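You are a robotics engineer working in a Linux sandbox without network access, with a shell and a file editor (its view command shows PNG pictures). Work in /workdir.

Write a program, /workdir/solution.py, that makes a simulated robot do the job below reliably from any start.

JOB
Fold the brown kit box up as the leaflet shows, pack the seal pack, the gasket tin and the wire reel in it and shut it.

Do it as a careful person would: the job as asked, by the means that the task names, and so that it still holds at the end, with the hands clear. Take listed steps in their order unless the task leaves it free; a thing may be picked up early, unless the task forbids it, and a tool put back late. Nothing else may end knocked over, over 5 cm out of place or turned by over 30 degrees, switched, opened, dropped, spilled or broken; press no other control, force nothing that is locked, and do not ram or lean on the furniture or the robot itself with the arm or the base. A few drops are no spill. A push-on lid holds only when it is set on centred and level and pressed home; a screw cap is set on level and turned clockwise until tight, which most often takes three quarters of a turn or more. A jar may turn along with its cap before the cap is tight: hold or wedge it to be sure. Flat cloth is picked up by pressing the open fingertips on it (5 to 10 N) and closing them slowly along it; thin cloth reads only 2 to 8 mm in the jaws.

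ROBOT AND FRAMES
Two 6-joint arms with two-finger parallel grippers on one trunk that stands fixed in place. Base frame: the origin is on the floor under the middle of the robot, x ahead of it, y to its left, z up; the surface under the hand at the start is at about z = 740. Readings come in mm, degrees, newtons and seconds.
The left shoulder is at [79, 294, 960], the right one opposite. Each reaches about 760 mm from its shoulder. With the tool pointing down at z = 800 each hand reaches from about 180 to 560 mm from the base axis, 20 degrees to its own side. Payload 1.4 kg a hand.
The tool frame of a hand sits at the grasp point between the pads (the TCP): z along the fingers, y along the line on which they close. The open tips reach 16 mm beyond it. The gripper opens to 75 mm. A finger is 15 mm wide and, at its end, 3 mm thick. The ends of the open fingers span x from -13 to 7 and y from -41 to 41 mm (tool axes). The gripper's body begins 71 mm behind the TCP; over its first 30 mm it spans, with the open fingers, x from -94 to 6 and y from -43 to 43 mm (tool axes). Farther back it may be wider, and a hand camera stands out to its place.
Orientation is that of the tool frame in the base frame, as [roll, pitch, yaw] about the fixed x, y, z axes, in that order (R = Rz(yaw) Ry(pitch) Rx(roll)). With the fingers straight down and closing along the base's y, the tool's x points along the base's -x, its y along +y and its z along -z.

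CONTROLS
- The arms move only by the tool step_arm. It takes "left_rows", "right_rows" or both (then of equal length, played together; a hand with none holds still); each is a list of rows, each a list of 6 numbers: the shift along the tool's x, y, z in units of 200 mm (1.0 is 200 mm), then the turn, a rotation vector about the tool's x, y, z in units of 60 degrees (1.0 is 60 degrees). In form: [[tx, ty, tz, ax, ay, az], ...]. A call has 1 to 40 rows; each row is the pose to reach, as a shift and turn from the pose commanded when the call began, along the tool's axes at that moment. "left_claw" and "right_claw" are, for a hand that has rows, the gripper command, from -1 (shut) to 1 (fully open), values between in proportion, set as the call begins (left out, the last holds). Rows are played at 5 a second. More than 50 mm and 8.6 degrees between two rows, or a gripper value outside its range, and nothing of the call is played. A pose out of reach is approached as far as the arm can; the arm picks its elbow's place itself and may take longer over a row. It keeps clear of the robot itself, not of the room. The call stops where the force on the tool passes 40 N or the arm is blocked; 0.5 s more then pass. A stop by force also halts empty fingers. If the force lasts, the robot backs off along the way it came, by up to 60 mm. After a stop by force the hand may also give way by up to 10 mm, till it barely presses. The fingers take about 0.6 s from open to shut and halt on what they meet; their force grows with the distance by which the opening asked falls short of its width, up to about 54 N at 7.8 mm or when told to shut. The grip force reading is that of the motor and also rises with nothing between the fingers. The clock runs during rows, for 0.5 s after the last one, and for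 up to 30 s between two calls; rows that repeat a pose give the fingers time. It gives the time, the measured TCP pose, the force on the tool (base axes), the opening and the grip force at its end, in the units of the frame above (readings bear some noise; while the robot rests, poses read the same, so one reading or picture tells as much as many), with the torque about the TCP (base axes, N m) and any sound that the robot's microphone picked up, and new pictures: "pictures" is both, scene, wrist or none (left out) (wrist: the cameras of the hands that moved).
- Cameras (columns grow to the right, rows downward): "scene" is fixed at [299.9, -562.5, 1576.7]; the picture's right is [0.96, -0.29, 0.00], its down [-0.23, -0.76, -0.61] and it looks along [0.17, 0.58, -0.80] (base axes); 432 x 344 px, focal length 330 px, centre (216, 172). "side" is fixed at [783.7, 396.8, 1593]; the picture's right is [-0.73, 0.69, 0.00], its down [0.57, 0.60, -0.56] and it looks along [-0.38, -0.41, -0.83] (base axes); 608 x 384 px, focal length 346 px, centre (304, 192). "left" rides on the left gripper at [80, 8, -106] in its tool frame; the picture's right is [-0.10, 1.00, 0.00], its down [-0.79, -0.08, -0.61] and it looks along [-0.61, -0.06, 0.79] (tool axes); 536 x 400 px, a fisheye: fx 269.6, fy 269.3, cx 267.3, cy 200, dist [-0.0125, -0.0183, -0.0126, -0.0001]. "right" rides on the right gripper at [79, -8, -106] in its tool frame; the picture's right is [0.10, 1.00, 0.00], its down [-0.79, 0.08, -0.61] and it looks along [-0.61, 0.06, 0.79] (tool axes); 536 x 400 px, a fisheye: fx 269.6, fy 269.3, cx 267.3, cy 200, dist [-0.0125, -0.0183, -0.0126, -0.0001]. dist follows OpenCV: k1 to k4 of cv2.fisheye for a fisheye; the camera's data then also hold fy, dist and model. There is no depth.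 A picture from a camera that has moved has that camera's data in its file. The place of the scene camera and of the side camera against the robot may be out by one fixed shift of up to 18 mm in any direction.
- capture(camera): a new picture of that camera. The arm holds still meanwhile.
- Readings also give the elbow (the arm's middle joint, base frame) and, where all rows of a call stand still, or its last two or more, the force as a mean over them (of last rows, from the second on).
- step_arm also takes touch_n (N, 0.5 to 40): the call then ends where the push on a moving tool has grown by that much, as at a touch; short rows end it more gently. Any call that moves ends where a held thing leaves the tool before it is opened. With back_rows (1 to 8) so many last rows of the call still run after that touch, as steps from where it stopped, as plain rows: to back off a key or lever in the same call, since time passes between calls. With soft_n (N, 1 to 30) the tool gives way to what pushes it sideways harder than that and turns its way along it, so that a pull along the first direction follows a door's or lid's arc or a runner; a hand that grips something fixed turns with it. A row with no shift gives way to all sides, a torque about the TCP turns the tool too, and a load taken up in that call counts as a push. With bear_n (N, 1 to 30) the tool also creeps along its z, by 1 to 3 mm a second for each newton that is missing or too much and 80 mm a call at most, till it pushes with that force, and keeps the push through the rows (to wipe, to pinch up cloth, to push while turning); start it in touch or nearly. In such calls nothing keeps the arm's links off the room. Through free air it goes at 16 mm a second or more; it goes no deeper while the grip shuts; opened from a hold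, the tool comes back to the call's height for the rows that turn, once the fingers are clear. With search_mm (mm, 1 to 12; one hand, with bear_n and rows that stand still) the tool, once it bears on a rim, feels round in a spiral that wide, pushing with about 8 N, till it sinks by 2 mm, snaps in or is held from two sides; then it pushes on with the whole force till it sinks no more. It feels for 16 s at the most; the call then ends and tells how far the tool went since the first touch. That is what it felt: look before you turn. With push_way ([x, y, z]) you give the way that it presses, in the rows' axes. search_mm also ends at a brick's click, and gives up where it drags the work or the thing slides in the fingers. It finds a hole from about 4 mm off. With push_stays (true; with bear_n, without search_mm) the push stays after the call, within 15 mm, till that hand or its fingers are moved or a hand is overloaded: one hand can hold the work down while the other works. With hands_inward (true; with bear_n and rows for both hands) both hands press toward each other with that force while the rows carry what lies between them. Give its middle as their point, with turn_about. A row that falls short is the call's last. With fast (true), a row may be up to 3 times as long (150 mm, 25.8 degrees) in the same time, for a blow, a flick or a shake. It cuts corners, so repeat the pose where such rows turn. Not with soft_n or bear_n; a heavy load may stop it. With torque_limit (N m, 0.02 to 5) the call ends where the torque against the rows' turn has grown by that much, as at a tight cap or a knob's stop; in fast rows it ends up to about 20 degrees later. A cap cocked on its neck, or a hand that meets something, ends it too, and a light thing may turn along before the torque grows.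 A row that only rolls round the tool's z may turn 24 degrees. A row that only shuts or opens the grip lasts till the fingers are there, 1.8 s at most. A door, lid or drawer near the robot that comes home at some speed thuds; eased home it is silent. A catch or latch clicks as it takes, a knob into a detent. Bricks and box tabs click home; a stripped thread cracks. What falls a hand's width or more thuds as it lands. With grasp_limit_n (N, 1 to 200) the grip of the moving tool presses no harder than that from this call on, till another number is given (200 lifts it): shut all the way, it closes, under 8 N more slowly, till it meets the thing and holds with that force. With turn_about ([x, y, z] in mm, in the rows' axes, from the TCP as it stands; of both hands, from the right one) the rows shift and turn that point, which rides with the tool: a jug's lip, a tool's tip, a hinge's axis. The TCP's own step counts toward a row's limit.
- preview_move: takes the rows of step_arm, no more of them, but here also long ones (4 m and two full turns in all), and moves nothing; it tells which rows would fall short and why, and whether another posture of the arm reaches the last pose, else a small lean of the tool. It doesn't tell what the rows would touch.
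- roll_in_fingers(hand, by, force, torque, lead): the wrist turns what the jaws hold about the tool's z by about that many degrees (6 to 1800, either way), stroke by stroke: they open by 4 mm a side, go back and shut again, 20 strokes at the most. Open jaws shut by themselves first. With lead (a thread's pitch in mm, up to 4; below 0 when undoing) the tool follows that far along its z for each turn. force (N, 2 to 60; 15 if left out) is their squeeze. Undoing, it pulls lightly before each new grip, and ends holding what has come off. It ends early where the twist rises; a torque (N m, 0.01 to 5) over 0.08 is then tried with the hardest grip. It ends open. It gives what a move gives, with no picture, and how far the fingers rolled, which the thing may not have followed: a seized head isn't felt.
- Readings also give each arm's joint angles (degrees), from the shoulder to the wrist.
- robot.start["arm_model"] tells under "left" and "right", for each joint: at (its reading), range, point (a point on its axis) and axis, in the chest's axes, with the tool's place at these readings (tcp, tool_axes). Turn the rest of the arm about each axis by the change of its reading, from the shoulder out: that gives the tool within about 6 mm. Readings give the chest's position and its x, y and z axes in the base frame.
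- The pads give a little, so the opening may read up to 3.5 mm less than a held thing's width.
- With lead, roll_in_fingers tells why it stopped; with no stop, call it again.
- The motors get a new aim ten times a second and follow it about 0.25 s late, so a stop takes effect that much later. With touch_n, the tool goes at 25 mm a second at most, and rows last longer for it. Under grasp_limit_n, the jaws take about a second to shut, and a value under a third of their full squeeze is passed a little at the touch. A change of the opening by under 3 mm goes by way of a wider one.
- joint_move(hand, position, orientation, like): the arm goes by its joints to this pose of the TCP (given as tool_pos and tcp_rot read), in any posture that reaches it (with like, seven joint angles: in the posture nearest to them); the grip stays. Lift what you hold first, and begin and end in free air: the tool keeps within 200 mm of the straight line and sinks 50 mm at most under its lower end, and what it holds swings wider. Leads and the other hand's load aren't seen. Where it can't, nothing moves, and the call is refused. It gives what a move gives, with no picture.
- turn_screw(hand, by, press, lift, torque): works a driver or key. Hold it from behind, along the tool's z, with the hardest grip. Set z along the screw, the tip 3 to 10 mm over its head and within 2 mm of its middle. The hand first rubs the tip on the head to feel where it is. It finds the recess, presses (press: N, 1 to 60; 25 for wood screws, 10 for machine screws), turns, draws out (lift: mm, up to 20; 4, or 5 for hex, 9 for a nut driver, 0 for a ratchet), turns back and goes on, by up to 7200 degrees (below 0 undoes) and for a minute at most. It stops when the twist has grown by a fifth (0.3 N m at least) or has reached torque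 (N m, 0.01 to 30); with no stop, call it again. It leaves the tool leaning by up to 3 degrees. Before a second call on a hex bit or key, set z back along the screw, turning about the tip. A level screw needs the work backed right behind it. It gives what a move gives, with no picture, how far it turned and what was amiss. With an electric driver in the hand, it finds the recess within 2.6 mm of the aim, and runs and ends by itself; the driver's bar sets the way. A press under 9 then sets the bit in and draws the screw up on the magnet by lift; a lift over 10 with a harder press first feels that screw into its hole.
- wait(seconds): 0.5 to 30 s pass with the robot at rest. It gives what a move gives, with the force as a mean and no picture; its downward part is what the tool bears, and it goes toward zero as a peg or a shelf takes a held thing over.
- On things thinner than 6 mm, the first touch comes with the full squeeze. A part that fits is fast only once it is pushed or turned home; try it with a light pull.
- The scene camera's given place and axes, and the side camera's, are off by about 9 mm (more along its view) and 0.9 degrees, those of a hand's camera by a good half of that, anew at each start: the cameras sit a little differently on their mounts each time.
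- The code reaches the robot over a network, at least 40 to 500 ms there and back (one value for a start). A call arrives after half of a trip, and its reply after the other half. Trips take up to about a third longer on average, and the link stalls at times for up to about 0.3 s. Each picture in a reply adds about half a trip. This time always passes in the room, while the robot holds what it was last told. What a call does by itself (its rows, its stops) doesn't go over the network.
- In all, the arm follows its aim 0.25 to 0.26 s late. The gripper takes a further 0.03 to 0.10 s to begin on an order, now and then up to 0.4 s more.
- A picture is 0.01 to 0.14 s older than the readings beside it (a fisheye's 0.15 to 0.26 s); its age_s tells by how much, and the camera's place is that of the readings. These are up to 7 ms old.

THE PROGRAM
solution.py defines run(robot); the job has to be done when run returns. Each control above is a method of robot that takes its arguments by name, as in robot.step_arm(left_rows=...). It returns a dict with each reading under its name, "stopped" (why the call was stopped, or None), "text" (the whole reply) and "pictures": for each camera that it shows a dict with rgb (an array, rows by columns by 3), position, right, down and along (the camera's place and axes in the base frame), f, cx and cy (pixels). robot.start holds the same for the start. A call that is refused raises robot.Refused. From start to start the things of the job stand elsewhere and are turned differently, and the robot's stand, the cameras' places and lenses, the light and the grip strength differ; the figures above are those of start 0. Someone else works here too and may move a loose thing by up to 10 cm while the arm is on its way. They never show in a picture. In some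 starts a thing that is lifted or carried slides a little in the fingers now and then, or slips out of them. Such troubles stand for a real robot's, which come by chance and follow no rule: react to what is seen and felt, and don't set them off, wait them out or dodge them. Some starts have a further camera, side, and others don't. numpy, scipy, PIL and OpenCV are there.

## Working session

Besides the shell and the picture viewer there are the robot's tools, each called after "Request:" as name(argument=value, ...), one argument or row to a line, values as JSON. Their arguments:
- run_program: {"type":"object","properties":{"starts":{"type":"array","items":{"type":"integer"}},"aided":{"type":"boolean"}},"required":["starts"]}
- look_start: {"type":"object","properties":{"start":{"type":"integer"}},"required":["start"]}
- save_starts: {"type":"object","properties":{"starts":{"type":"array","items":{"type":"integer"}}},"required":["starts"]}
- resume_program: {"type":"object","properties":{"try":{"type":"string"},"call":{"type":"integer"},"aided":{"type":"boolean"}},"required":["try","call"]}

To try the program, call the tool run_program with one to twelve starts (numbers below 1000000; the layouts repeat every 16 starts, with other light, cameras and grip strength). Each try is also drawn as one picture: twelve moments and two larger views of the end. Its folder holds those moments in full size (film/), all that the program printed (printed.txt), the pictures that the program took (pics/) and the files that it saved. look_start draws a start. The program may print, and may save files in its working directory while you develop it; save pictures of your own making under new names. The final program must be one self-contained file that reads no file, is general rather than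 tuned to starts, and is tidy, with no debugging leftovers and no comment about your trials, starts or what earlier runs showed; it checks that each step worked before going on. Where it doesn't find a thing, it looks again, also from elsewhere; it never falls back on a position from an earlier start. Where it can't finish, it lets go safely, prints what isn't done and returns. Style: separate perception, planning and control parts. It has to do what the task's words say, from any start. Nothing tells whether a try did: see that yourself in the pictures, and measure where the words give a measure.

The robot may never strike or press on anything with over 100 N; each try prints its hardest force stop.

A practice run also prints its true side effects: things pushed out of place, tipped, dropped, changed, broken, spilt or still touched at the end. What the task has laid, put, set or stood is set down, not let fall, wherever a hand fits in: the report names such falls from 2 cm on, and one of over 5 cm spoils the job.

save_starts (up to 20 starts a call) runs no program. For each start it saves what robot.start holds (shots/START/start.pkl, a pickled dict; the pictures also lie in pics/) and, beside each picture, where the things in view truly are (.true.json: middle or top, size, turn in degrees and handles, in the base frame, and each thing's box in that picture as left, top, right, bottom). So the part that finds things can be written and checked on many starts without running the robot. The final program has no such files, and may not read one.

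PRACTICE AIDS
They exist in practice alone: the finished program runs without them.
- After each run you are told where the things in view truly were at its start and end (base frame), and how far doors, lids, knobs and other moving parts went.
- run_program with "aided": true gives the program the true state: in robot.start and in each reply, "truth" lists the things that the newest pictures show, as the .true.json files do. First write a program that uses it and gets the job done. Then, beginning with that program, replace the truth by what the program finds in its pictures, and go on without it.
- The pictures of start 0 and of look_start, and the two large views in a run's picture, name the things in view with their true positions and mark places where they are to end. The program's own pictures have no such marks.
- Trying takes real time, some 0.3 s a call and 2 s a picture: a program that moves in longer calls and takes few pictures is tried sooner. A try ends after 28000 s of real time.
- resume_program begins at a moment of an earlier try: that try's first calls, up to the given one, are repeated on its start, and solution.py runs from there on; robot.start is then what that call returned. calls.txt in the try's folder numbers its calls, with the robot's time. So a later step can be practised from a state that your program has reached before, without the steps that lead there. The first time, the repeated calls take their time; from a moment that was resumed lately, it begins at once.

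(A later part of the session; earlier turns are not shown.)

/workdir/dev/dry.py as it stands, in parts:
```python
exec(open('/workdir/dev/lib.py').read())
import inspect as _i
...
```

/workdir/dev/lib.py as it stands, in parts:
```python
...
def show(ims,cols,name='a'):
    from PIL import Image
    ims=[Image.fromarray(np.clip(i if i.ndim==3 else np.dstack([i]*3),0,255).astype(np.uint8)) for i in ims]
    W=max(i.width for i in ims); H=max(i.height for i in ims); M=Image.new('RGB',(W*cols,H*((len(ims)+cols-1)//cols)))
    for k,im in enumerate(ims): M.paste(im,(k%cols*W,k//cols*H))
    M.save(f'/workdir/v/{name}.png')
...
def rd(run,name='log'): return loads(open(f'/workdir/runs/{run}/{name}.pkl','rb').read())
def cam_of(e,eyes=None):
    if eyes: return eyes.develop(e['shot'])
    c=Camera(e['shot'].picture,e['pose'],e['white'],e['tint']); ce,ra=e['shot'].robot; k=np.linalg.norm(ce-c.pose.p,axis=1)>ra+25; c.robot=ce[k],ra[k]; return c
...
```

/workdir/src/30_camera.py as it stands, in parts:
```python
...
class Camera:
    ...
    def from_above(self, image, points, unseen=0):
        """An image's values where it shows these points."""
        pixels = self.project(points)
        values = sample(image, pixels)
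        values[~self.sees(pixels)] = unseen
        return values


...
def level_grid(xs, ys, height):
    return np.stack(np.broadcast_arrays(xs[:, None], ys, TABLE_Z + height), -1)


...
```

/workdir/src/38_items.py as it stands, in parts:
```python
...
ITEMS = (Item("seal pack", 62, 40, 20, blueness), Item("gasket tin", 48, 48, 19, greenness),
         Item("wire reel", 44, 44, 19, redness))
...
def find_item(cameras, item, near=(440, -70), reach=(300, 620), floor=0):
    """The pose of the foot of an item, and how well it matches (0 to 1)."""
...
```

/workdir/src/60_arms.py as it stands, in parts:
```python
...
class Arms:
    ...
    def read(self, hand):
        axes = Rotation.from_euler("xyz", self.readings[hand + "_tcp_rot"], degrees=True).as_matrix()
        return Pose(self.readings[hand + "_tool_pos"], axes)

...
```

```bash
cd /workdir && for s in 4 13 14; do grep -h "^('\|MISHAP\|grip" runs/063_start$s/dev.txt | cut -c1-215 | sed "s/'name.*'centre'//; s/'size[^]]*],//; s/'foot.*//" ; done; cat > /tmp/a.py <<'E'
exec(open('dev/lib.py').read())
ims=[]
for s in (4,13,14):
    out,S=rd(f'063_start{s}','out'); L=rd(f'063_start{s}')
    for name,tag,p,ks,t in out:
        c=cam_of(L[ks[0]]); item=[i for i in ITEMS if i.name==name][0]
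        pl,m=find_item([c],item,p[:2],(130,130))
        xs=np.arange(-80,80,.8); g=level_grid(p[0]+xs,p[1]+xs,15); im=c.from_above(c.rgb,g).astype(np.uint8).copy()
        cv2.putText(im,'%.2f t%s'%(m,t.get('tilt',0)),(2,14),0,.5,(0,0,255),1); ims.append(im)
show(ims,9)
E
python3 /tmp/a.py
```

```text
('seal pack', 'up', array([277., 349., 740.]), [26, 27, 28], {: [269.0, 361.0, 750.0],  'yaw': 3.0, 'tilt': 0, 
grip 62.3
('seal pack', 'side', array([277., 349., 740.]), [29, 30, 31], {: [268.0, 360.0, 760.0],  'yaw': 2.0, 'tilt': 90, 
grip 62.7
('seal pack', 'down', array([277., 349., 740.]), [32, 33, 34], {: [268.0, 361.0, 757.0],  'yaw': 0.0, 'tilt': 166, 
('gasket tin', 'up', array([501., 314., 740.]), [35, 36, 37], {: [492.0, 331.0, 749.0],  'yaw': 125.0, 'tilt': 0, 
grip 46.0
('gasket tin', 'side', array([501., 314., 740.]), [38, 39, 40], {: [492.0, 331.0, 749.0],  'yaw': 125.0, 'tilt': 0, 
grip 46.6
  MISHAP ('stopped in row 14 (left hand): the held thing left the tool; the commanded pose is now the measured one',) ['play:1504', 'follow:1432', 'flip:2295', 'experiment:2311']
('wire reel', 'up', array([ 252., -357.,  740.]), [41, 42, 43], {: [278.0, -351.0, 749.0],  'yaw': 158.0, 'tilt': 0, 
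grip 42.0
('wire reel', 'side', array([ 252., -357.,  740.]), [44, 45, 46], {: [278.0, -351.0, 749.0],  'yaw': 158.0, 'tilt': 0, 
grip 41.7
('wire reel', 'down', array([ 252., -357.,  740.]), [47, 48, 49], {: [278.0, -351.0, 749.0],  'yaw': 158.0, 'tilt': 0, 
('seal pack', 'up', array([354., 350., 740.]), [26, 27, 28], {: [373.0, 349.0, 750.0],  'yaw': 0.0, 'tilt': 0, 
grip 61.6
('seal pack', 'side', array([354., 350., 740.]), [29, 30, 31], {: [372.0, 346.0, 760.0],  'yaw': 0.0, 'tilt': 90, 
grip 61.5
('seal pack', 'down', array([354., 350., 740.]), [32, 33, 34], {: [373.0, 349.0, 750.0],  'yaw': -1.0, 'tilt': 180, 
('gasket tin', 'up', array([497., 305., 740.]), [35, 36, 37], {: [512.0, 305.0, 749.0],  'yaw': 82.0, 'tilt': 0, 
grip 46.5
('gasket tin', 'side', array([497., 305., 740.]), [38, 39, 40], {: [506.0, 303.0, 764.0],  'yaw': 169.0, 'tilt': 87, 
grip 46.7
('gasket tin', 'down', array([497., 305., 740.]), [41, 42, 43], {: [513.0, 306.0, 749.0],  'yaw': -121.0, 'tilt': 180, 
('wire reel', 'up', array([ 462., -502.,  740.]), [44, 45, 46], {: [478.0, -500.0, 749.0],  'yaw': -43.0, 'tilt': 0, 
grip 43.1
('wire reel', 'side', array([ 462., -502.,  740.]), [47, 48, 49], {: [465.0, -503.0, 762.0],  'yaw': 1.0, 'tilt': 90, 
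grip 43.0
('wire reel', 'down', array([ 462., -502.,  740.]), [50, 51, 52], {: [486.0, -514.0, 749.0],  'yaw': 44.0, 'tilt': 180, 
('seal pack', 'up', array([559., 300., 740.]), [30, 31, 32], {: [551.0, 300.0, 750.0],  'yaw': 180.0, 'tilt': 0, 
grip 61.3
('seal pack', 'side', array([559., 300., 740.]), [33, 34, 35], {: [553.0, 298.0, 760.0],  'yaw': -179.0, 'tilt': 90, 
grip 61.6
('seal pack', 'down', array([559., 300., 740.]), [36, 37, 38], {: [552.0, 300.0, 750.0],  'yaw': 180.0, 'tilt': 180, 
('gasket tin', 'up', array([329., 313., 740.]), [39, 40, 41], {: [326.0, 310.0, 749.0],  'yaw': -85.0, 'tilt': 0, 
grip 0.0
('gasket tin', 'side', array([329., 313., 740.]), [42, 43, 44], {: [344.0, 377.0, 749.0],  'yaw': -86.0, 'tilt': 0, 
grip 0.0
('gasket tin', 'down', array([329., 313., 740.]), [45, 46, 47], {: [344.0, 377.0, 749.0],  'yaw': -86.0, 'tilt': 0, 
('wire reel', 'up', array([ 313., -423.,  740.]), [48, 49, 50], {: [315.0, -421.0, 749.0],  'yaw': 131.0, 'tilt': 0, 
grip 42.1
('wire reel', 'side', array([ 313., -423.,  740.]), [51, 52, 53], {: [293.0, -417.0, 762.0],  'yaw': -178.0, 'tilt': 90, 
grip 42.6
('wire reel', 'down', array([ 313., -423.,  740.]), [54, 55, 56], {: [305.0, -434.0, 749.0],  'yaw': -130.0, 'tilt': 180, 
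```

View /workdir/v/a.png

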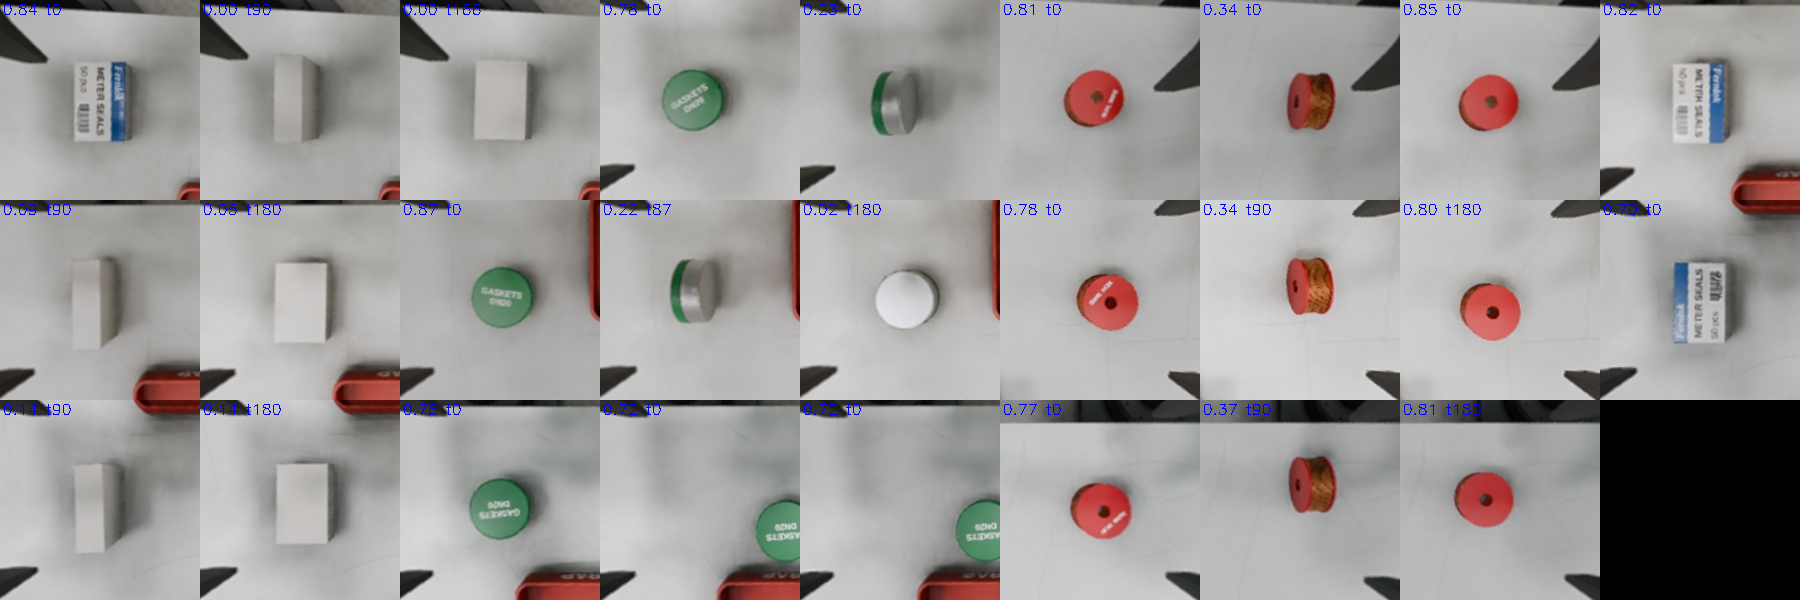

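```bash
cd /workdir; wc -l src/*; cat src/38_items.py; cat src/67_scene.py
```

```text
   211 src/10_geometry.py
   132 src/20_box.py
   168 src/30_camera.py
   202 src/33_fit.py
    44 src/36_calibrate.py
   152 src/38_items.py
   132 src/40_plan.py
    55 src/50_views.py
   172 src/52_folds.py
    90 src/55_handling.py
   146 src/60_arms.py
    57 src/65_eyes.py
    76 src/67_scene.py
   292 src/70_folder.py
    68 src/75_packer.py
   147 src/80_job.py
  2144 total


def greenness(warm, red):
    return ramp(np.minimum(-red, warm - red + 0.05), 0.04, 0.12)


def redness(warm, red):
    return ramp(red, 0.15, 0.3) * ramp(1.45 * red - warm, -0.05, 0.05)


def blueness(warm, red):
    return ramp(-warm, 0.08, 0.25)


Item = namedtuple("Item", "name length width height hue")
ITEMS = (Item("seal pack", 62, 40, 20, blueness), Item("gasket tin", 48, 48, 19, greenness),
         Item("wire reel", 44, 44, 19, redness))


def is_round(item):
    return item.length == item.width


def radius_of(item):
    return item.width / 2 if is_round(item) else math.hypot(item.length, item.width) / 2


def item_patterns(item, yaw, cell):
    """Masks of an item's coloured part, of what surrounds that, and of where it bears black print."""
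    steps = cell * np.arange(-46 // cell, 46 // cell + 1)
    x, y, _ = np.moveaxis(level_grid(steps, steps, 0) @ turn(Z, yaw), -1, 0)
    if is_round(item):
        outside, ink = np.hypot(x, y) - item.width / 2, 0 * x
    else:
        outside = np.maximum(np.abs(x) - item.length / 2, np.abs(y - 14.5) - 5.5)
        ink = ((np.abs(x) < 26) & (np.abs(y) < 4)) / ((52 * 8) / cell ** 2)
    part = ramp(-outside, -cell / 2, cell / 2)
    around = (1 - part) * (outside < 9)
    part *= outside > -11
    return part / part.sum(), (around / around.sum()).astype(np.float32), ink.astype(np.float32)


def match_item(camera, item, xs, ys, yaws, floor):
    """The best score and place (x, y, yaw) of an item's top in one picture."""
    cell = xs[1] - xs[0]
    grid = level_grid(xs, ys, floor + item.height)
    clear = camera.from_above(camera.clear, grid)
    hue = camera.from_above(item.hue(*np.moveaxis(camera.tints, -1, 0)), grid) * clear
    logs = np.log(camera.from_above(camera.brightness, grid) + 6)
    ink = ramp(cv2.morphologyEx(logs, cv2.MORPH_BLACKHAT, np.ones((11 // cell | 1,) * 2, np.uint8)), 0, 0.2) * clear * (1 - hue)
    ink -= cv2.GaussianBlur(ramp(camera.from_above(camera.card, grid), -0.5, 0.5), (0, 0), 3 / cell)
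    best = (-np.inf,)
    for yaw in [0] if is_round(item) else yaws:
        fills = [cv2.matchTemplate(image, pattern, cv2.TM_CCORR)
                 for image, pattern in zip((hue, np.maximum(hue, 0.3 * (1 - clear)), ink), item_patterns(item, yaw, cell))]
        scores = fills[0] * (0.7 if not is_round(item) else 1) * (1 + 0.6 * fills[2]) - 2 * fills[1]
        row, column = np.unravel_index(scores.argmax(), scores.shape)
        best = max(best, (scores.max(), xs[row + 46 // cell], ys[column + 46 // cell], yaw))
    return best


def find_item(cameras, item, near=(440, -70), reach=(300, 620), floor=0):
    """The pose of the foot of an item, and how well it matches (0 to 1)."""
    xs, ys = (round(middle) + np.arange(-span - 46, span + 47, 2) for middle, span in zip(near, reach))
    found = [match_item(camera, item, xs, ys, range(0, 360, 10), floor) for camera in cameras]
    camera, (_, x, y, yaw) = max(zip(cameras, found), key=lambda pair: pair[1])
    score, x, y, yaw = match_item(camera, item, x + np.arange(-52, 53), y + np.arange(-52, 53), range(yaw - 10, yaw + 11, 2), floor)
    return table_pose(x, y, yaw).shifted(floor * Z), score


class Region:
    """A part of the table top, given as a mask on a grid."""

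    CELL = 2
    XS, YS = np.arange(130, 800, CELL), np.arange(-660, 560, CELL)
    GRID = level_grid(XS, YS, 0)

    def __init__(self, mask):
        self.distances = self.CELL * cv2.distanceTransform((mask == 0).astype(np.uint8), cv2.DIST_L2, 5).clip(0, 1000)

    @classmethod
    def cells(cls, points):
        return np.round((np.asarray(points)[..., :2] - cls.GRID[0, 0, :2]) / cls.CELL).astype(np.int32)

    @classmethod
    def inside(cls, polygons):
        mask = np.zeros(cls.GRID.shape[:2], np.uint8)
        for polygon in polygons:
            cv2.fillPoly(mask, [cls.cells(polygon)[:, ::-1]], 1)
        return cls(mask)

    def distance(self, points):
        cells = np.clip(self.cells(points), 0, np.subtract(self.distances.shape, 1))
        return self.distances[cells[..., 0], cells[..., 1]]


def blank_outlines(pose):
    return [pose(panel.outline) for panel in PANELS.values()]


def find_line(evidence, xs, spans, least):
    """The first line (x at y = 0, slope) across the table that shows evidence over most of one of the spans; or None."""
    evidence = np.nan_to_num(np.fmax.reduce([np.roll(evidence, shift, 0) for shift in (-1, 0, 1)]), nan=np.inf)
    slopes, lines = np.arange(-0.2, 0.201, 0.01), []
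    for low, high in spans:
        columns, middle = np.flatnonzero((Region.YS > low) & (Region.YS < high)), (low + high) / 2
        rows = (xs[:, None, None] + slopes[:, None] * (Region.YS[columns] - middle) - Region.XS[0]) / Region.CELL
        values = np.sort(evidence[np.round(rows).astype(int).clip(0, len(Region.XS) - 1), columns])
        seen = np.isfinite(values).sum(-1, keepdims=True)
        strengths = np.where(seen > 60, np.take_along_axis(values, seen // 4, -1), 0)[..., 0]
        for first in np.flatnonzero(strengths.max(1) > least)[:1]:
            row, column = np.unravel_index(strengths[first:first + 6].argmax(), strengths.shape)
            lines.append((strengths[first + row, column], xs[first + row] - slopes[column] * middle, slopes[column]))
    if not lines:
        return None
    first = min(lines, key=lambda line: (line[1] - xs[0]) * (xs[1] - xs[0]))
    return max(line for line in lines if abs(line[1] - first[1]) < 35)[1:]


class Table:
    """A top view of the table round the flat blank: its near edge, the foot of the leaflet, and what else is on it."""

    def __init__(self, cameras, blank, places):
        grid = Region.GRID
        open_table = Region.inside(blank_outlines(blank.pose)).distances > 14
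        rises, lines, bare = [], [], []
        for camera in cameras:
            logs = np.log(camera.from_above(camera.brightness, grid) + 6)
            shown = cv2.resize(camera.shows(grid[::4, ::4]).astype(np.uint8), logs.shape[::-1], interpolation=cv2.INTER_NEAREST)
            steep = camera.pose.p[2] - TABLE_Z > 0.55 * np.linalg.norm(grid - camera.pose.p, axis=-1)
            unseen = np.where(cv2.erode(shown, np.ones((9, 9), np.uint8)) & steep & open_table, 0, np.nan)
            rises.append(np.roll(logs, -3, 0) - np.roll(logs, 3, 0) + unseen)
            lines.append(cv2.morphologyEx(logs, cv2.MORPH_BLACKHAT, np.ones((9, 1), np.uint8)) + unseen)
            contrast = cv2.morphologyEx(logs, cv2.MORPH_GRADIENT, np.ones((3, 3), np.uint8))
            tint = np.abs(camera.from_above(camera.tints, grid)).max(-1)
            bare.append(((contrast < 0.07) & (tint < 0.13) & (camera.from_above(camera.clear, grid) > 0.5)) + unseen)
        blank_xs = np.vstack(blank_outlines(blank.pose))[:, 0]
        spans = [(y, y + 220) for y in range(-340, 40, 40)]
        self.edge = find_line(np.fmax.reduce(rises), np.arange(400, 150, -2), [(-550, 400)], 0.1) or (blank["x"] - 130, 0)
        self.foot = find_line(np.fmax.reduce(lines), np.arange(480, 760, 2), spans, 0.06) or (blank_xs.max() + 20, 0)
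        bare = np.fmax.reduce(bare)
        within = (grid[..., 0] > self.near_limit(grid[..., 1]) + 10) & (grid[..., 0] < self.far_limit(grid[..., 1]) - 10)
        by_items = np.any([np.linalg.norm(grid - place.p, axis=-1) < radius_of(item) + 16 for item, place in places.items()], 0)
        speck = np.ones((3, 3), np.uint8)
        self.clutter = Region(cv2.morphologyEx(((bare < 0.5) & within & ~by_items).astype(np.uint8), cv2.MORPH_OPEN, speck))
        self.not_bare = Region(cv2.morphologyEx((~(((bare > 0.5) | by_items) & within)).astype(np.uint8), cv2.MORPH_OPEN, speck))

    def near_limit(self, y):
        return self.edge[0] + self.edge[1] * y

    def far_limit(self, y):
        return self.foot[0] + self.foot[1] * y


class Scene:
    """What is known of the box, the items and the table. It is kept up to date by looking."""

    def __init__(self, arms):
        self.arms, self.eyes = arms, Eyes(arms)
        self.box = self.table = None
        self.places = {}
        self.fixed = ()

    def update(self, box=None, but=None):
        self.box = box or self.box
        self.arms.router.avoid(self.box, self.table, {item: place for item, place in self.places.items() if item != but})

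    def survey(self):
        """Finds the blank, the items and the free part of the table."""
        shots = []
        for shift in (0, 60, -40):
            shots += self.eyes.tour(survey_views(shift))
            rough = self.eyes.learn_colours(shots)
            blank = rough and self.eyes.learn_arms(shots, rough)
            if blank:
                break
        else:
            raise Failed("the flat blank was not found")
        self.update(blank)
        cameras = [self.eyes.develop(shot) for shot in shots]
        for item in ITEMS:
            self.places[item] = find_item(cameras, item)[0]
            cameras.append(self.locate(item))
        self.table = Table(cameras, blank, self.places)
        self.update()

    def calibrate(self):
        """Learns the arms' errors precisely, round the place where the blank now lies."""
        for _ in range(2):
            blank = self.eyes.learn_arms(self.eyes.tour(calibration_views(self.box)), self.box)
            if blank:
                return self.update(blank)
            self.inspect()
        raise Failed("the hand cameras do not agree on the blank")

    def locate(self, item):
        """Looks at an item from close by, searching the table if it is not where it was. Gives the last picture."""
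        for shift in (0, 60, -40, None):
            for _ in range(3):
                guess = self.places[item]
                hand = hand_for(guess)
                camera = self.eyes.develop(self.eyes.tour([{hand: item_view(guess), other_hand(hand): None}])[0])
                place, match = find_item([camera], item, guess.p[:2], (130, 130))
                if match < 0.4:
                    break
                self.places[item] = place
                self.update()
                if place.gap(guess)[0] < 45:
                    return camera
            if shift is not None:
                self.places[item] = find_item([self.eyes.develop(shot) for shot in self.eyes.tour(survey_views(shift))], item)[0]
        raise Failed(f"the {item.name} was not found")

    def inspect(self, expected=None, done=None):
        """Measures the box. Some of its values may have changed, presumably to those expected.

        If it does not look done at first sight, it gets a second look from elsewhere.
        """
        before, expected, cameras = self.box, expected or {}, []
        self.update(before.changed(expected))
        for poses in box_views(self.box) + survey_views()[1:]:
            cameras += [self.eyes.develop(shot) for shot in self.eyes.tour([poses])]
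            fit = measure_box(cameras, before, expected, self.fixed)
            if fit.quality > 0.7 - 0.04 * len(cameras):
                self.update(fit.box)
                if done is None or done(fit.box) or len(cameras) > 2:
                    return
        raise Failed("the box is not in a state that can be made out")
```

```bash
cd /workdir; cat src/80_job.py; cat src/75_packer.py; cat dev/rig.py
```

```text
# ---------------------------------------------------------------- control: the job

class Job:
    """The steps of the job in their order. Each is checked by eye, and tried again if it has not worked."""

    def __init__(self, robot):
        self.arms = Arms(robot)
        self.scene = Scene(self.arms)
        self.folder, self.packer = Folder(self.arms, self.scene), Packer(self.arms, self.scene)

    def steps(self):
        return [("find the blank and the items", self.scene.survey), ("make room", self.make_room),
                ("lay the blank ready", self.lay_ready), ("crease the sides", self.crease_sides),
                ("raise the sides", self.raise_sides), ("fold the ears in", self.fold_ears),
                ("raise the front wall", self.raise_front), ("lock the inner wall", self.lock_front),
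                ("raise the back wall", self.raise_back), ("fold the wings", self.fold_wings),
                ("fold the flap", self.fold_flap), ("pack the items", self.pack), ("shut the lid", self.shut)]

    def attempt(self, done, move, expected, attempt=0):
        """Makes a move, which should give the expected angles, and looks at the result."""
        try:
            move(attempt)
        except Mishap:
            self.arms.let_go()
        self.scene.inspect(expected, done)

    def improve(self, done, move, expected, tries):
        """Repeats a move until the box is seen to be done, and tells whether it is."""
        for attempt in range(tries):
            if not done(self.scene.box):
                self.attempt(done, move, expected, attempt)
        return done(self.scene.box)

    def achieve(self, done, move, expected, tries=3):
        if not self.improve(done, move, expected, tries):
            raise Failed(f"it did not work in {tries} tries")

    def handle(self, item, done, targets, height):
        """Moves an item until it has been set down and is seen to lie well."""
        set_down = True
        for _ in range(5):
            if set_down and done(self.scene.places[item]):
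                return
            set_down = False
            with suppress(Mishap):
                self.packer.move(item, targets(), height)
                set_down = True
            self.scene.locate(item)
        if not done(self.scene.places[item]):
            raise Failed(f"the {item.name} could not be moved")

    def make_room(self):
        scene = self.scene
        needed = needed_room(scene.box, work_place(scene.table))
        for item in ITEMS:
            def spots():
                found = parking_spots(item, scene.places, scene.table, needed)
                if not found:
                    raise Failed(f"there is no room for the {item.name}")
                return [Pose(spot, turn(Z, yaw) @ scene.places[item].R) for spot in found[:12:4] for yaw in (0, 40, -40, 90, -90)]
            self.handle(item, lambda place: needed.distance(place.p) > radius_of(item) - 4, spots, 35)

    def drag_to(self, goal):
        def there(box, leeway=1):
            return np.less(np.abs((box["x"] - goal.p[0], box["y"] - goal.p[1], box["yaw"])), leeway * vec(6, 15, 3)).all()
        self.improve(there, lambda attempt: self.folder.drag(goal), {}, 3)
        if not there(self.scene.box, 2.5):
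            raise Failed("the blank does not slide to its place")

    def lay_ready(self):
        self.drag_to(work_place(self.scene.table))
        self.scene.calibrate()

    def crease_sides(self):
        self.achieve(lambda box: flap_height(box) > 14, self.folder.lift_lid, {"back wall": 0, "lid": 11, "flap": 2}, 6)
        self.achieve(lambda box: min(box[side(NEAR)], box[side(FAR)]) > 13, self.folder.crease_sides,
                     {side(NEAR): 22, side(FAR): 22, "lid": 11, "flap": 17, "y": self.scene.box["y"] + 15})

    def raise_sides(self):
        for s in (FAR, NEAR):
            self.achieve(lambda box: box[side(s)] > 75, partial(self.folder.raise_side, s), {side(s): 82})
        if self.scene.box["x"] < 410:
            self.drag_to(table_pose(416, 15, 0))

    def fold_ears(self):
        for t, least, rest in ((FRONT, 72, 85), (BACK, 84, 91)):
            for s in (FAR, NEAR):
                self.achieve(lambda box: box[ear(s, t)] > least, partial(self.folder.fold_ear, s, t), {ear(s, t): rest, side(s): 84})

    def raise_front(self):
        self.achieve(lambda box: box["front wall"] > 4, self.folder.crease_front, {"front wall": 10})
        self.achieve(lambda box: box["front wall"] > 35, self.folder.raise_front, {"front wall": 52, "wall top": 34, "inner wall": 14})

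    def lock_front(self):
        scene, folder = self.scene, self.folder
        locked = {"front wall": 90, "wall top": 80, "inner wall": 99, ear(NEAR, FRONT): 90, ear(FAR, FRONT): 90}
        if not self.improve(lambda box: folder.tabs_home(), folder.lock_front, {**locked, side(NEAR): 89, side(FAR): 89}, 5):
            if scene.box["front wall"] < 83 or scene.box["wall top"] + scene.box["inner wall"] < 155:
                raise Failed("the inner wall does not stay in")
            print("The tabs of the inner wall were not heard to click home.")
        scene.fixed = tuple(locked)
        scene.update(scene.box.changed(locked))

    def raise_back(self):
        self.achieve(lambda box: box["back wall"] + box["lid"] > 40, self.folder.raise_back, {"back wall": 29, "lid": 23, "flap": -2})

    def attitude(self):
        return {name: self.scene.box[name] for name in ("back wall", "lid")}

    def fold_wings(self):
        for s, rest in ((NEAR, 86), (FAR, 80)):
            self.achieve(lambda box: box[wing(s)] > 70, partial(self.folder.fold_wing, s), {wing(s): rest, **self.attitude()})
        self.attempt(None, partial(self.folder.fold_wing, FAR), {wing(FAR): 86, **self.attitude()})
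        for s in (FAR, NEAR):
            self.improve(lambda box: box[wing(s)] > 82, partial(self.folder.fold_wing, s), {wing(s): 86, **self.attitude()}, 2)

    def fold_flap(self):
        self.achieve(lambda box: box["flap"] > 40, self.folder.fold_flap, {"back wall": 6, "lid": 22, "flap": 52})

    def pack(self):
        scene = self.scene
        for item in ITEMS:
            def spots():
                yaws = range(0, 360, 20 if is_round(item) else 180)
                return [scene.box.pose @ Pose((*SPOTS[item], CARD), turn(Z, yaw)) for yaw in yaws]
            self.handle(item, lambda place: is_packed(item, place, scene.box), spots, 72)
        scene.inspect(self.attitude())

    def shut(self):
        self.achieve(lambda box: box["back wall"] + box["lid"] > 166 and box["flap"] > 30, self.folder.shut,
                     {"back wall": 88, "lid": 94, "flap": 85}, 4)


def run(robot):
    job = Job(robot)
    steps = job.steps()
    try:
        while steps:
            steps[0][1]()
            del steps[0]
    except (Failed, Mishap, robot.Refused) as trouble:
        print(f"Not done: {', '.join(name for name, _ in steps)} ({trouble}).")
        job.arms.let_go()
    with suppress(Mishap, robot.Refused):
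        job.arms.travel(dict.fromkeys(HANDS), dict.fromkeys(HANDS, 75))


# ---------------------------------------------------------------- control: moving the items

class Packer:
    """Picks items up and sets them down."""

    SQUEEZE = 20

    def __init__(self, arms, scene):
        self.arms, self.scene = arms, scene

    def move(self, item, targets, height):
        """Carries an item at this height to one of some places."""
        arms, scene = self.arms, self.scene
        hand = hand_for(scene.places[item])
        handling = Handling(arms.router, scene.table, hand, item)
        grasp = self.approach(item, handling)
        target = handling.setting(targets, grasp, item.width + 12)
        source = scene.places[item] @ grasp
        try:
            arms.follow({hand: [source.shifted(30 * Z), source]}, step=12, hold=2)
            arms.follow({hand: [source]}, {hand: 0}, hold=5, grasp_limit_n=self.SQUEEZE)
            self.check_hold(hand, item)
            arms.loads[hand] = load_spheres(item, grasp)
            arms.follow({hand: [source.shifted(height * Z)]}, step=15)
            self.check_hold(hand, item)
            arms.travel({hand: (target @ grasp).shifted(height * Z)})
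            self.check_hold(hand, item)
            arms.follow({hand: [(target @ grasp).shifted(15 * Z)]}, step=15, hold=1)
            arms.follow({hand: [Push(target @ grasp, -1.5 * Z)]}, step=6, hold=1)
            scene.places[item] = target
        finally:
            self.let_go(hand, item)

    def approach(self, item, handling):
        """Brings the open hand over an item and sees that it is still there. Gives the grasp."""
        arms, scene, hand = self.arms, self.scene, handling.hand
        opening = min(75, item.width + 24)
        for _ in range(3):
            guess = scene.places[item]
            scene.update(but=item)
            grasp = handling.grasp(guess, opening)
            arms.travel({hand: (guess @ grasp).shifted(60 * Z), other_hand(hand): None}, {hand: opening}, hold=2)
            place, match = find_item([scene.eyes.look(hand)], item, guess.p[:2], (130, 130))
            if match < 0.4:
                break
            scene.places[item] = place
            if np.less(place.gap(guess), (10, 15)).all():
                return grasp
        raise Mishap("the item is not there")

    def check_hold(self, hand, item):
        if self.arms.opening(hand) < item.height - 5:
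            raise Mishap("the item is not in the hand")

    def let_go(self, hand, item):
        """Opens the hand and lifts it; an item that it still holds in the air is first lowered until it rests."""
        arms = self.arms
        here = arms.tool(hand)
        if arms.opening(hand) > item.height - 5 and len(arms.loads[hand]) and here(TIP)[2] > TABLE_Z + 15:
            with suppress(Mishap):
                arms.follow({hand: [here.shifted((TABLE_Z + 4 - here(TIP)[2]) * Z)]}, step=5, touch_n=4)
            here = arms.tool(hand)
        arms.loads[hand] = np.zeros((0, 4))
        arms.follow({hand: [here]}, {hand: min(75, max(arms.opening(hand), item.width) + 12)}, hold=3, grasp_limit_n=200)
        arms.follow({hand: [backed_off(here, 25), backed_off(here, 25).shifted(50 * Z)]}, step=15)
        self.scene.update()


import pickle, time, base64, io, sys, zlib
np.set_printoptions(precision=1, suppress=True, linewidth=170)
TN={'right side':'near side','left side':'far side','right front ear':'near front ear','left front ear':'far front ear','right back ear':'near back ear','left back ear':'far back ear','front wall':'front wall','wall top':'wall top','inner wall':'inner wall','back wall':'back wall','lid':'lid','lid flap':'flap','right lid wing':'near wing','left lid wing':'far wing'}
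AB=dict(zip(TN.values(),'nS fS nFE fFE nBE fBE FW WT IW BW LID FL nW fW'.split()))
def say(*a,**k):
    if DEV[0]:
        with open('dev.txt','a') as f: print(*a,file=f,**k)
    else: print(*a,**k)
DEV=[False]
class _P(pickle.Pickler):
    def persistent_id(s,o):
        if isinstance(o,Proxy): return 'ROBOT'
        return o.__name__ if isinstance(o,(type,type(vec))) and globals().get(o.__name__) is o and o.__module__==Pose.__module__ else None
class _U(pickle.Unpickler):
    def persistent_load(s,p): return s.robot if p=='ROBOT' else globals()[p]
def dumps(o): b=io.BytesIO(); _P(b).dump(o); return b.getvalue()
def loads(b,robot=None): u=_U(io.BytesIO(b)); u.robot=robot; return u.load()
Item.__module__=Shot.__module__=Sighting.__module__=Pose.__module__
class Proxy:
    """counts calls, keeps truth, prints odd reply lines"""
    def __init__(s,robot,calls=0): s.robot=robot; s.start=robot.start; s.Refused=robot.Refused; s.calls=calls; s.truth={}; s.clock=0; s.note(robot.start)
    def note(s,rep):
        s.clock=rep.get('clock',s.clock)
        for t in rep.get('truth') or []: s.truth[t['name']]=dict(t,call=s.calls)
    def __getattr__(s,control):
        def call(**kw):
            rep=getattr(s.robot,control)(**kw); s.calls+=1; s.note(rep)
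            if control!='capture':
                extra=[l[:110] for l in rep['text'].split('\n') if not l.startswith(('left_','right_','chest','clock','left joints','right joints','stops so far','hardest press'))]
                if extra: say('  #',s.calls,extra)
            return rep
        return call
    def box(s,since=0):
        b=s.truth.get('brown kit box')
        if not b: return {}
        v=dict(x=b['centre'][0],y=b['centre'][1],yaw=b['yaw']%360-180)
        v.update({n:s.truth['brown kit box '+k]['now'] for k,n in TN.items() if s.truth.get('brown kit box '+k,{'call':-1})['call']>=since})
        return v
LOG=[]
_shoot=Eyes.shoot
def shoot(s,hand):
    shot=_shoot(s,hand); r=s.arms.robot
    LOG.append(dict(call=r.calls,shot=shot,truth=dict(r.truth),box=r.box(),pose=s.arms.kinematics[hand].camera_pose(shot.posture),white=s.white[hand],tint=s.card_tint[hand],tool=s.arms.tool(hand))); return shot
Eyes.shoot=shoot
_cal=calibrate
def calibrate(k,g):
    r=_cal(k,g); say('calib',[len(x) for x in g],'misfit %.2f'%r[2]); return r
def dump(): open('log.pkl','wb').write(dumps(LOG))
def xyy(b): return vec(b['x'],b['y'],b['yaw'])

INS=[]; FITS=[]
_ins=Scene.inspect; _fit=Fit.__init__
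def fit_init(s,*a,**k): _fit(s,*a,**k); FITS.append(s)
Fit.__init__=fit_init
def inspect(s,expected=None,done=None):
    r=s.arms.robot; n=len(LOG); before=s.box; c=r.calls; FITS.clear()
    try: _ins(s,expected,done)
    finally:
        T=r.box(c); q=[f.quality for f in FITS if f.box is s.box]
        INS.append(dict(shots=list(range(n,len(LOG))),before=before,expected=expected or {},fixed=s.fixed,box=s.box,truth=r.box()))
        show=[k for k in Box.NAMES[3:] if k in (expected or {}) or k in T and abs(T[k]-s.box[k])>3.5]
        say(f'[{r.calls}] t{r.clock:.0f} n{len(LOG)-n} q%.2f'%(q[0] if q else -max(f.quality for f in FITS)),'at %.0f,%.0f,%.1f'%tuple(xyy(s.box)),
            'err %.1f,%.1f,%.1f'%tuple(xyy(s.box)-xyy(r.box())) if T else '',' '.join(f"{AB[k]}={s.box[k]:.0f}/{T.get(k,np.nan):.0f}" for k in show))
Scene.inspect=inspect
_loc=Scene.locate
def locate(s,item):
    n=len(LOG); c=_loc(s,item); t=s.arms.robot.truth.get(item.name)
    say(f'[{s.arms.robot.calls}] n{len(LOG)-n}',item.name,s.places[item].p[:2],'true',t and vec(*t['centre'])); return c
Scene.locate=locate
_mi=Mishap.__init__
def mi(s,*a):
    _mi(s,*a); f=sys._getframe(1); ch=[]
    while f and len(ch)<4: ch.append(f'{f.f_code.co_name}:{f.f_lineno}'); f=f.f_back
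    say('  MISHAP',a,ch)
Mishap.__init__=mi
def dump(): open('log.pkl','wb').write(dumps(LOG)); open('ins.pkl','wb').write(dumps(INS))
def dev_run(robot,last=99,hook=None):
    import traceback
    DEV[0]=True; r=Proxy(robot); k=0; t0=time.time()
    if 'STATE' in globals():
        job,k,r.calls,r.truth=loads(STATE,r)
        for o,d in DEFAULTS(job):
            for n,v in d.items(): vars(o).setdefault(n,v)
    else: job=Job(r)
    try:
        JOB[:]=job,k
        if hook: hook(job)
        for k,(name,step) in list(enumerate(job.steps()))[k:last+1]:
            JOB[:]=job,k; save(f'state_{k}'); say(f'== {k} {name} call {r.calls} real {time.time()-t0:.0f}'); step()
        else: k+=1; JOB[:]=job,k; save(f'state_{k}')
    except Exception as e:
        say(traceback.format_exc()[-900:] if not isinstance(e,Failed) else ('FAILED',e))
    say(f'== end {k} call {r.calls} clock {r.clock:.0f} real {time.time()-t0:.0f}'); print('reached',k); dump()
_anchor=Arms.anchor
def anchor(s,h):
    g=s.read(h).gap(s.commanded[h]); _anchor(s,h); say('  anchor',h,vec(*g),vec(*s.read(h).gap(s.commanded[h])),h in s.adrift)
Arms.anchor=anchor
_travel=Arms.travel
def travel(s,goals,*a,**k):
    _travel(s,goals,*a,**k)
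    for h in goals:
        g=s.read(h).gap(s.commanded[h])
        if g[0]>8 or g[1]>4: say('  GAP',s.robot.calls,h,vec(*g))
Arms.travel=travel
TR=[]
def trace(job,names,cam='scene',split=False):
    A=job.arms; r=A.robot; orig=A.follow; first=[]
    def snap(tag):
        c=r.calls; pic=r.capture(camera=cam)['pictures'][cam]['rgb']; T=r.box(c+1); TR.append(pic); B=job.scene.box.pose.inverse()
        if not first: first.append(xyy(r.box()))
        say(f'  T{len(TR)-1} [{c}] {tag}',' '.join(f"{AB[n]}{T[n]:.0f}" for n in names if n in T),'d',xyy(r.box())-first[0],'z%.0f'%(r.truth['brown kit box']['centre'][2]-741),
            *([JOB[0].folder.on_lid()[1:].round()] if "lid" in names else []),*[f"{h[0].upper()} {B(A.tool(h)(TIP)).round()} w{A.opening(h):.0f} F{np.round(A.readings[h+'_contact_force'])}" for h in HANDS if B(A.tool(h)(TIP))[2]<160])
        open('trace.pkl','wb').write(dumps(TR))
    def follow(paths,openings=None,step=30,hold=0,**o):
        n=max(len(p) for p in paths.values()); tag=sys._getframe(1).f_code.co_name
        if tag in ('travel','withdraw','pin','unpin'): return orig(paths,openings,step,hold,**o)
        for k in range(n if split and n else 1):
            try: orig({h:p[k:k+1] for h,p in paths.items()} if split else paths,openings,step,hold if not split or k>=n-1 else 0,**o)
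            finally: snap(tag)
    A.follow=follow
_ins2=Scene.inspect
def inspect2(s,*a,**k):
    _ins2(s,*a,**k)
    if JOB: save(f'at_{s.arms.robot.calls}')
def save(name):
    A=JOB[0].arms; r=A.robot; f=vars(A).pop('follow',None); open(name+'.pkl','wb').write(dumps((*JOB,r.calls,r.truth)))
    if f: A.follow=f
Scene.inspect=inspect2; JOB=[]
def DEFAULTS(job): return []
def traced(method,names,cam='scene',split=False,times=1):
    f=getattr(Folder,method); n=[0]
    def g(s,*a):
        n[0]+=1
        if n[0]<=times: trace(JOB[0],names,cam,split)
        try: return f(s,*a)
        finally: vars(s.arms).pop('follow',None)
    setattr(Folder,method,g)
```

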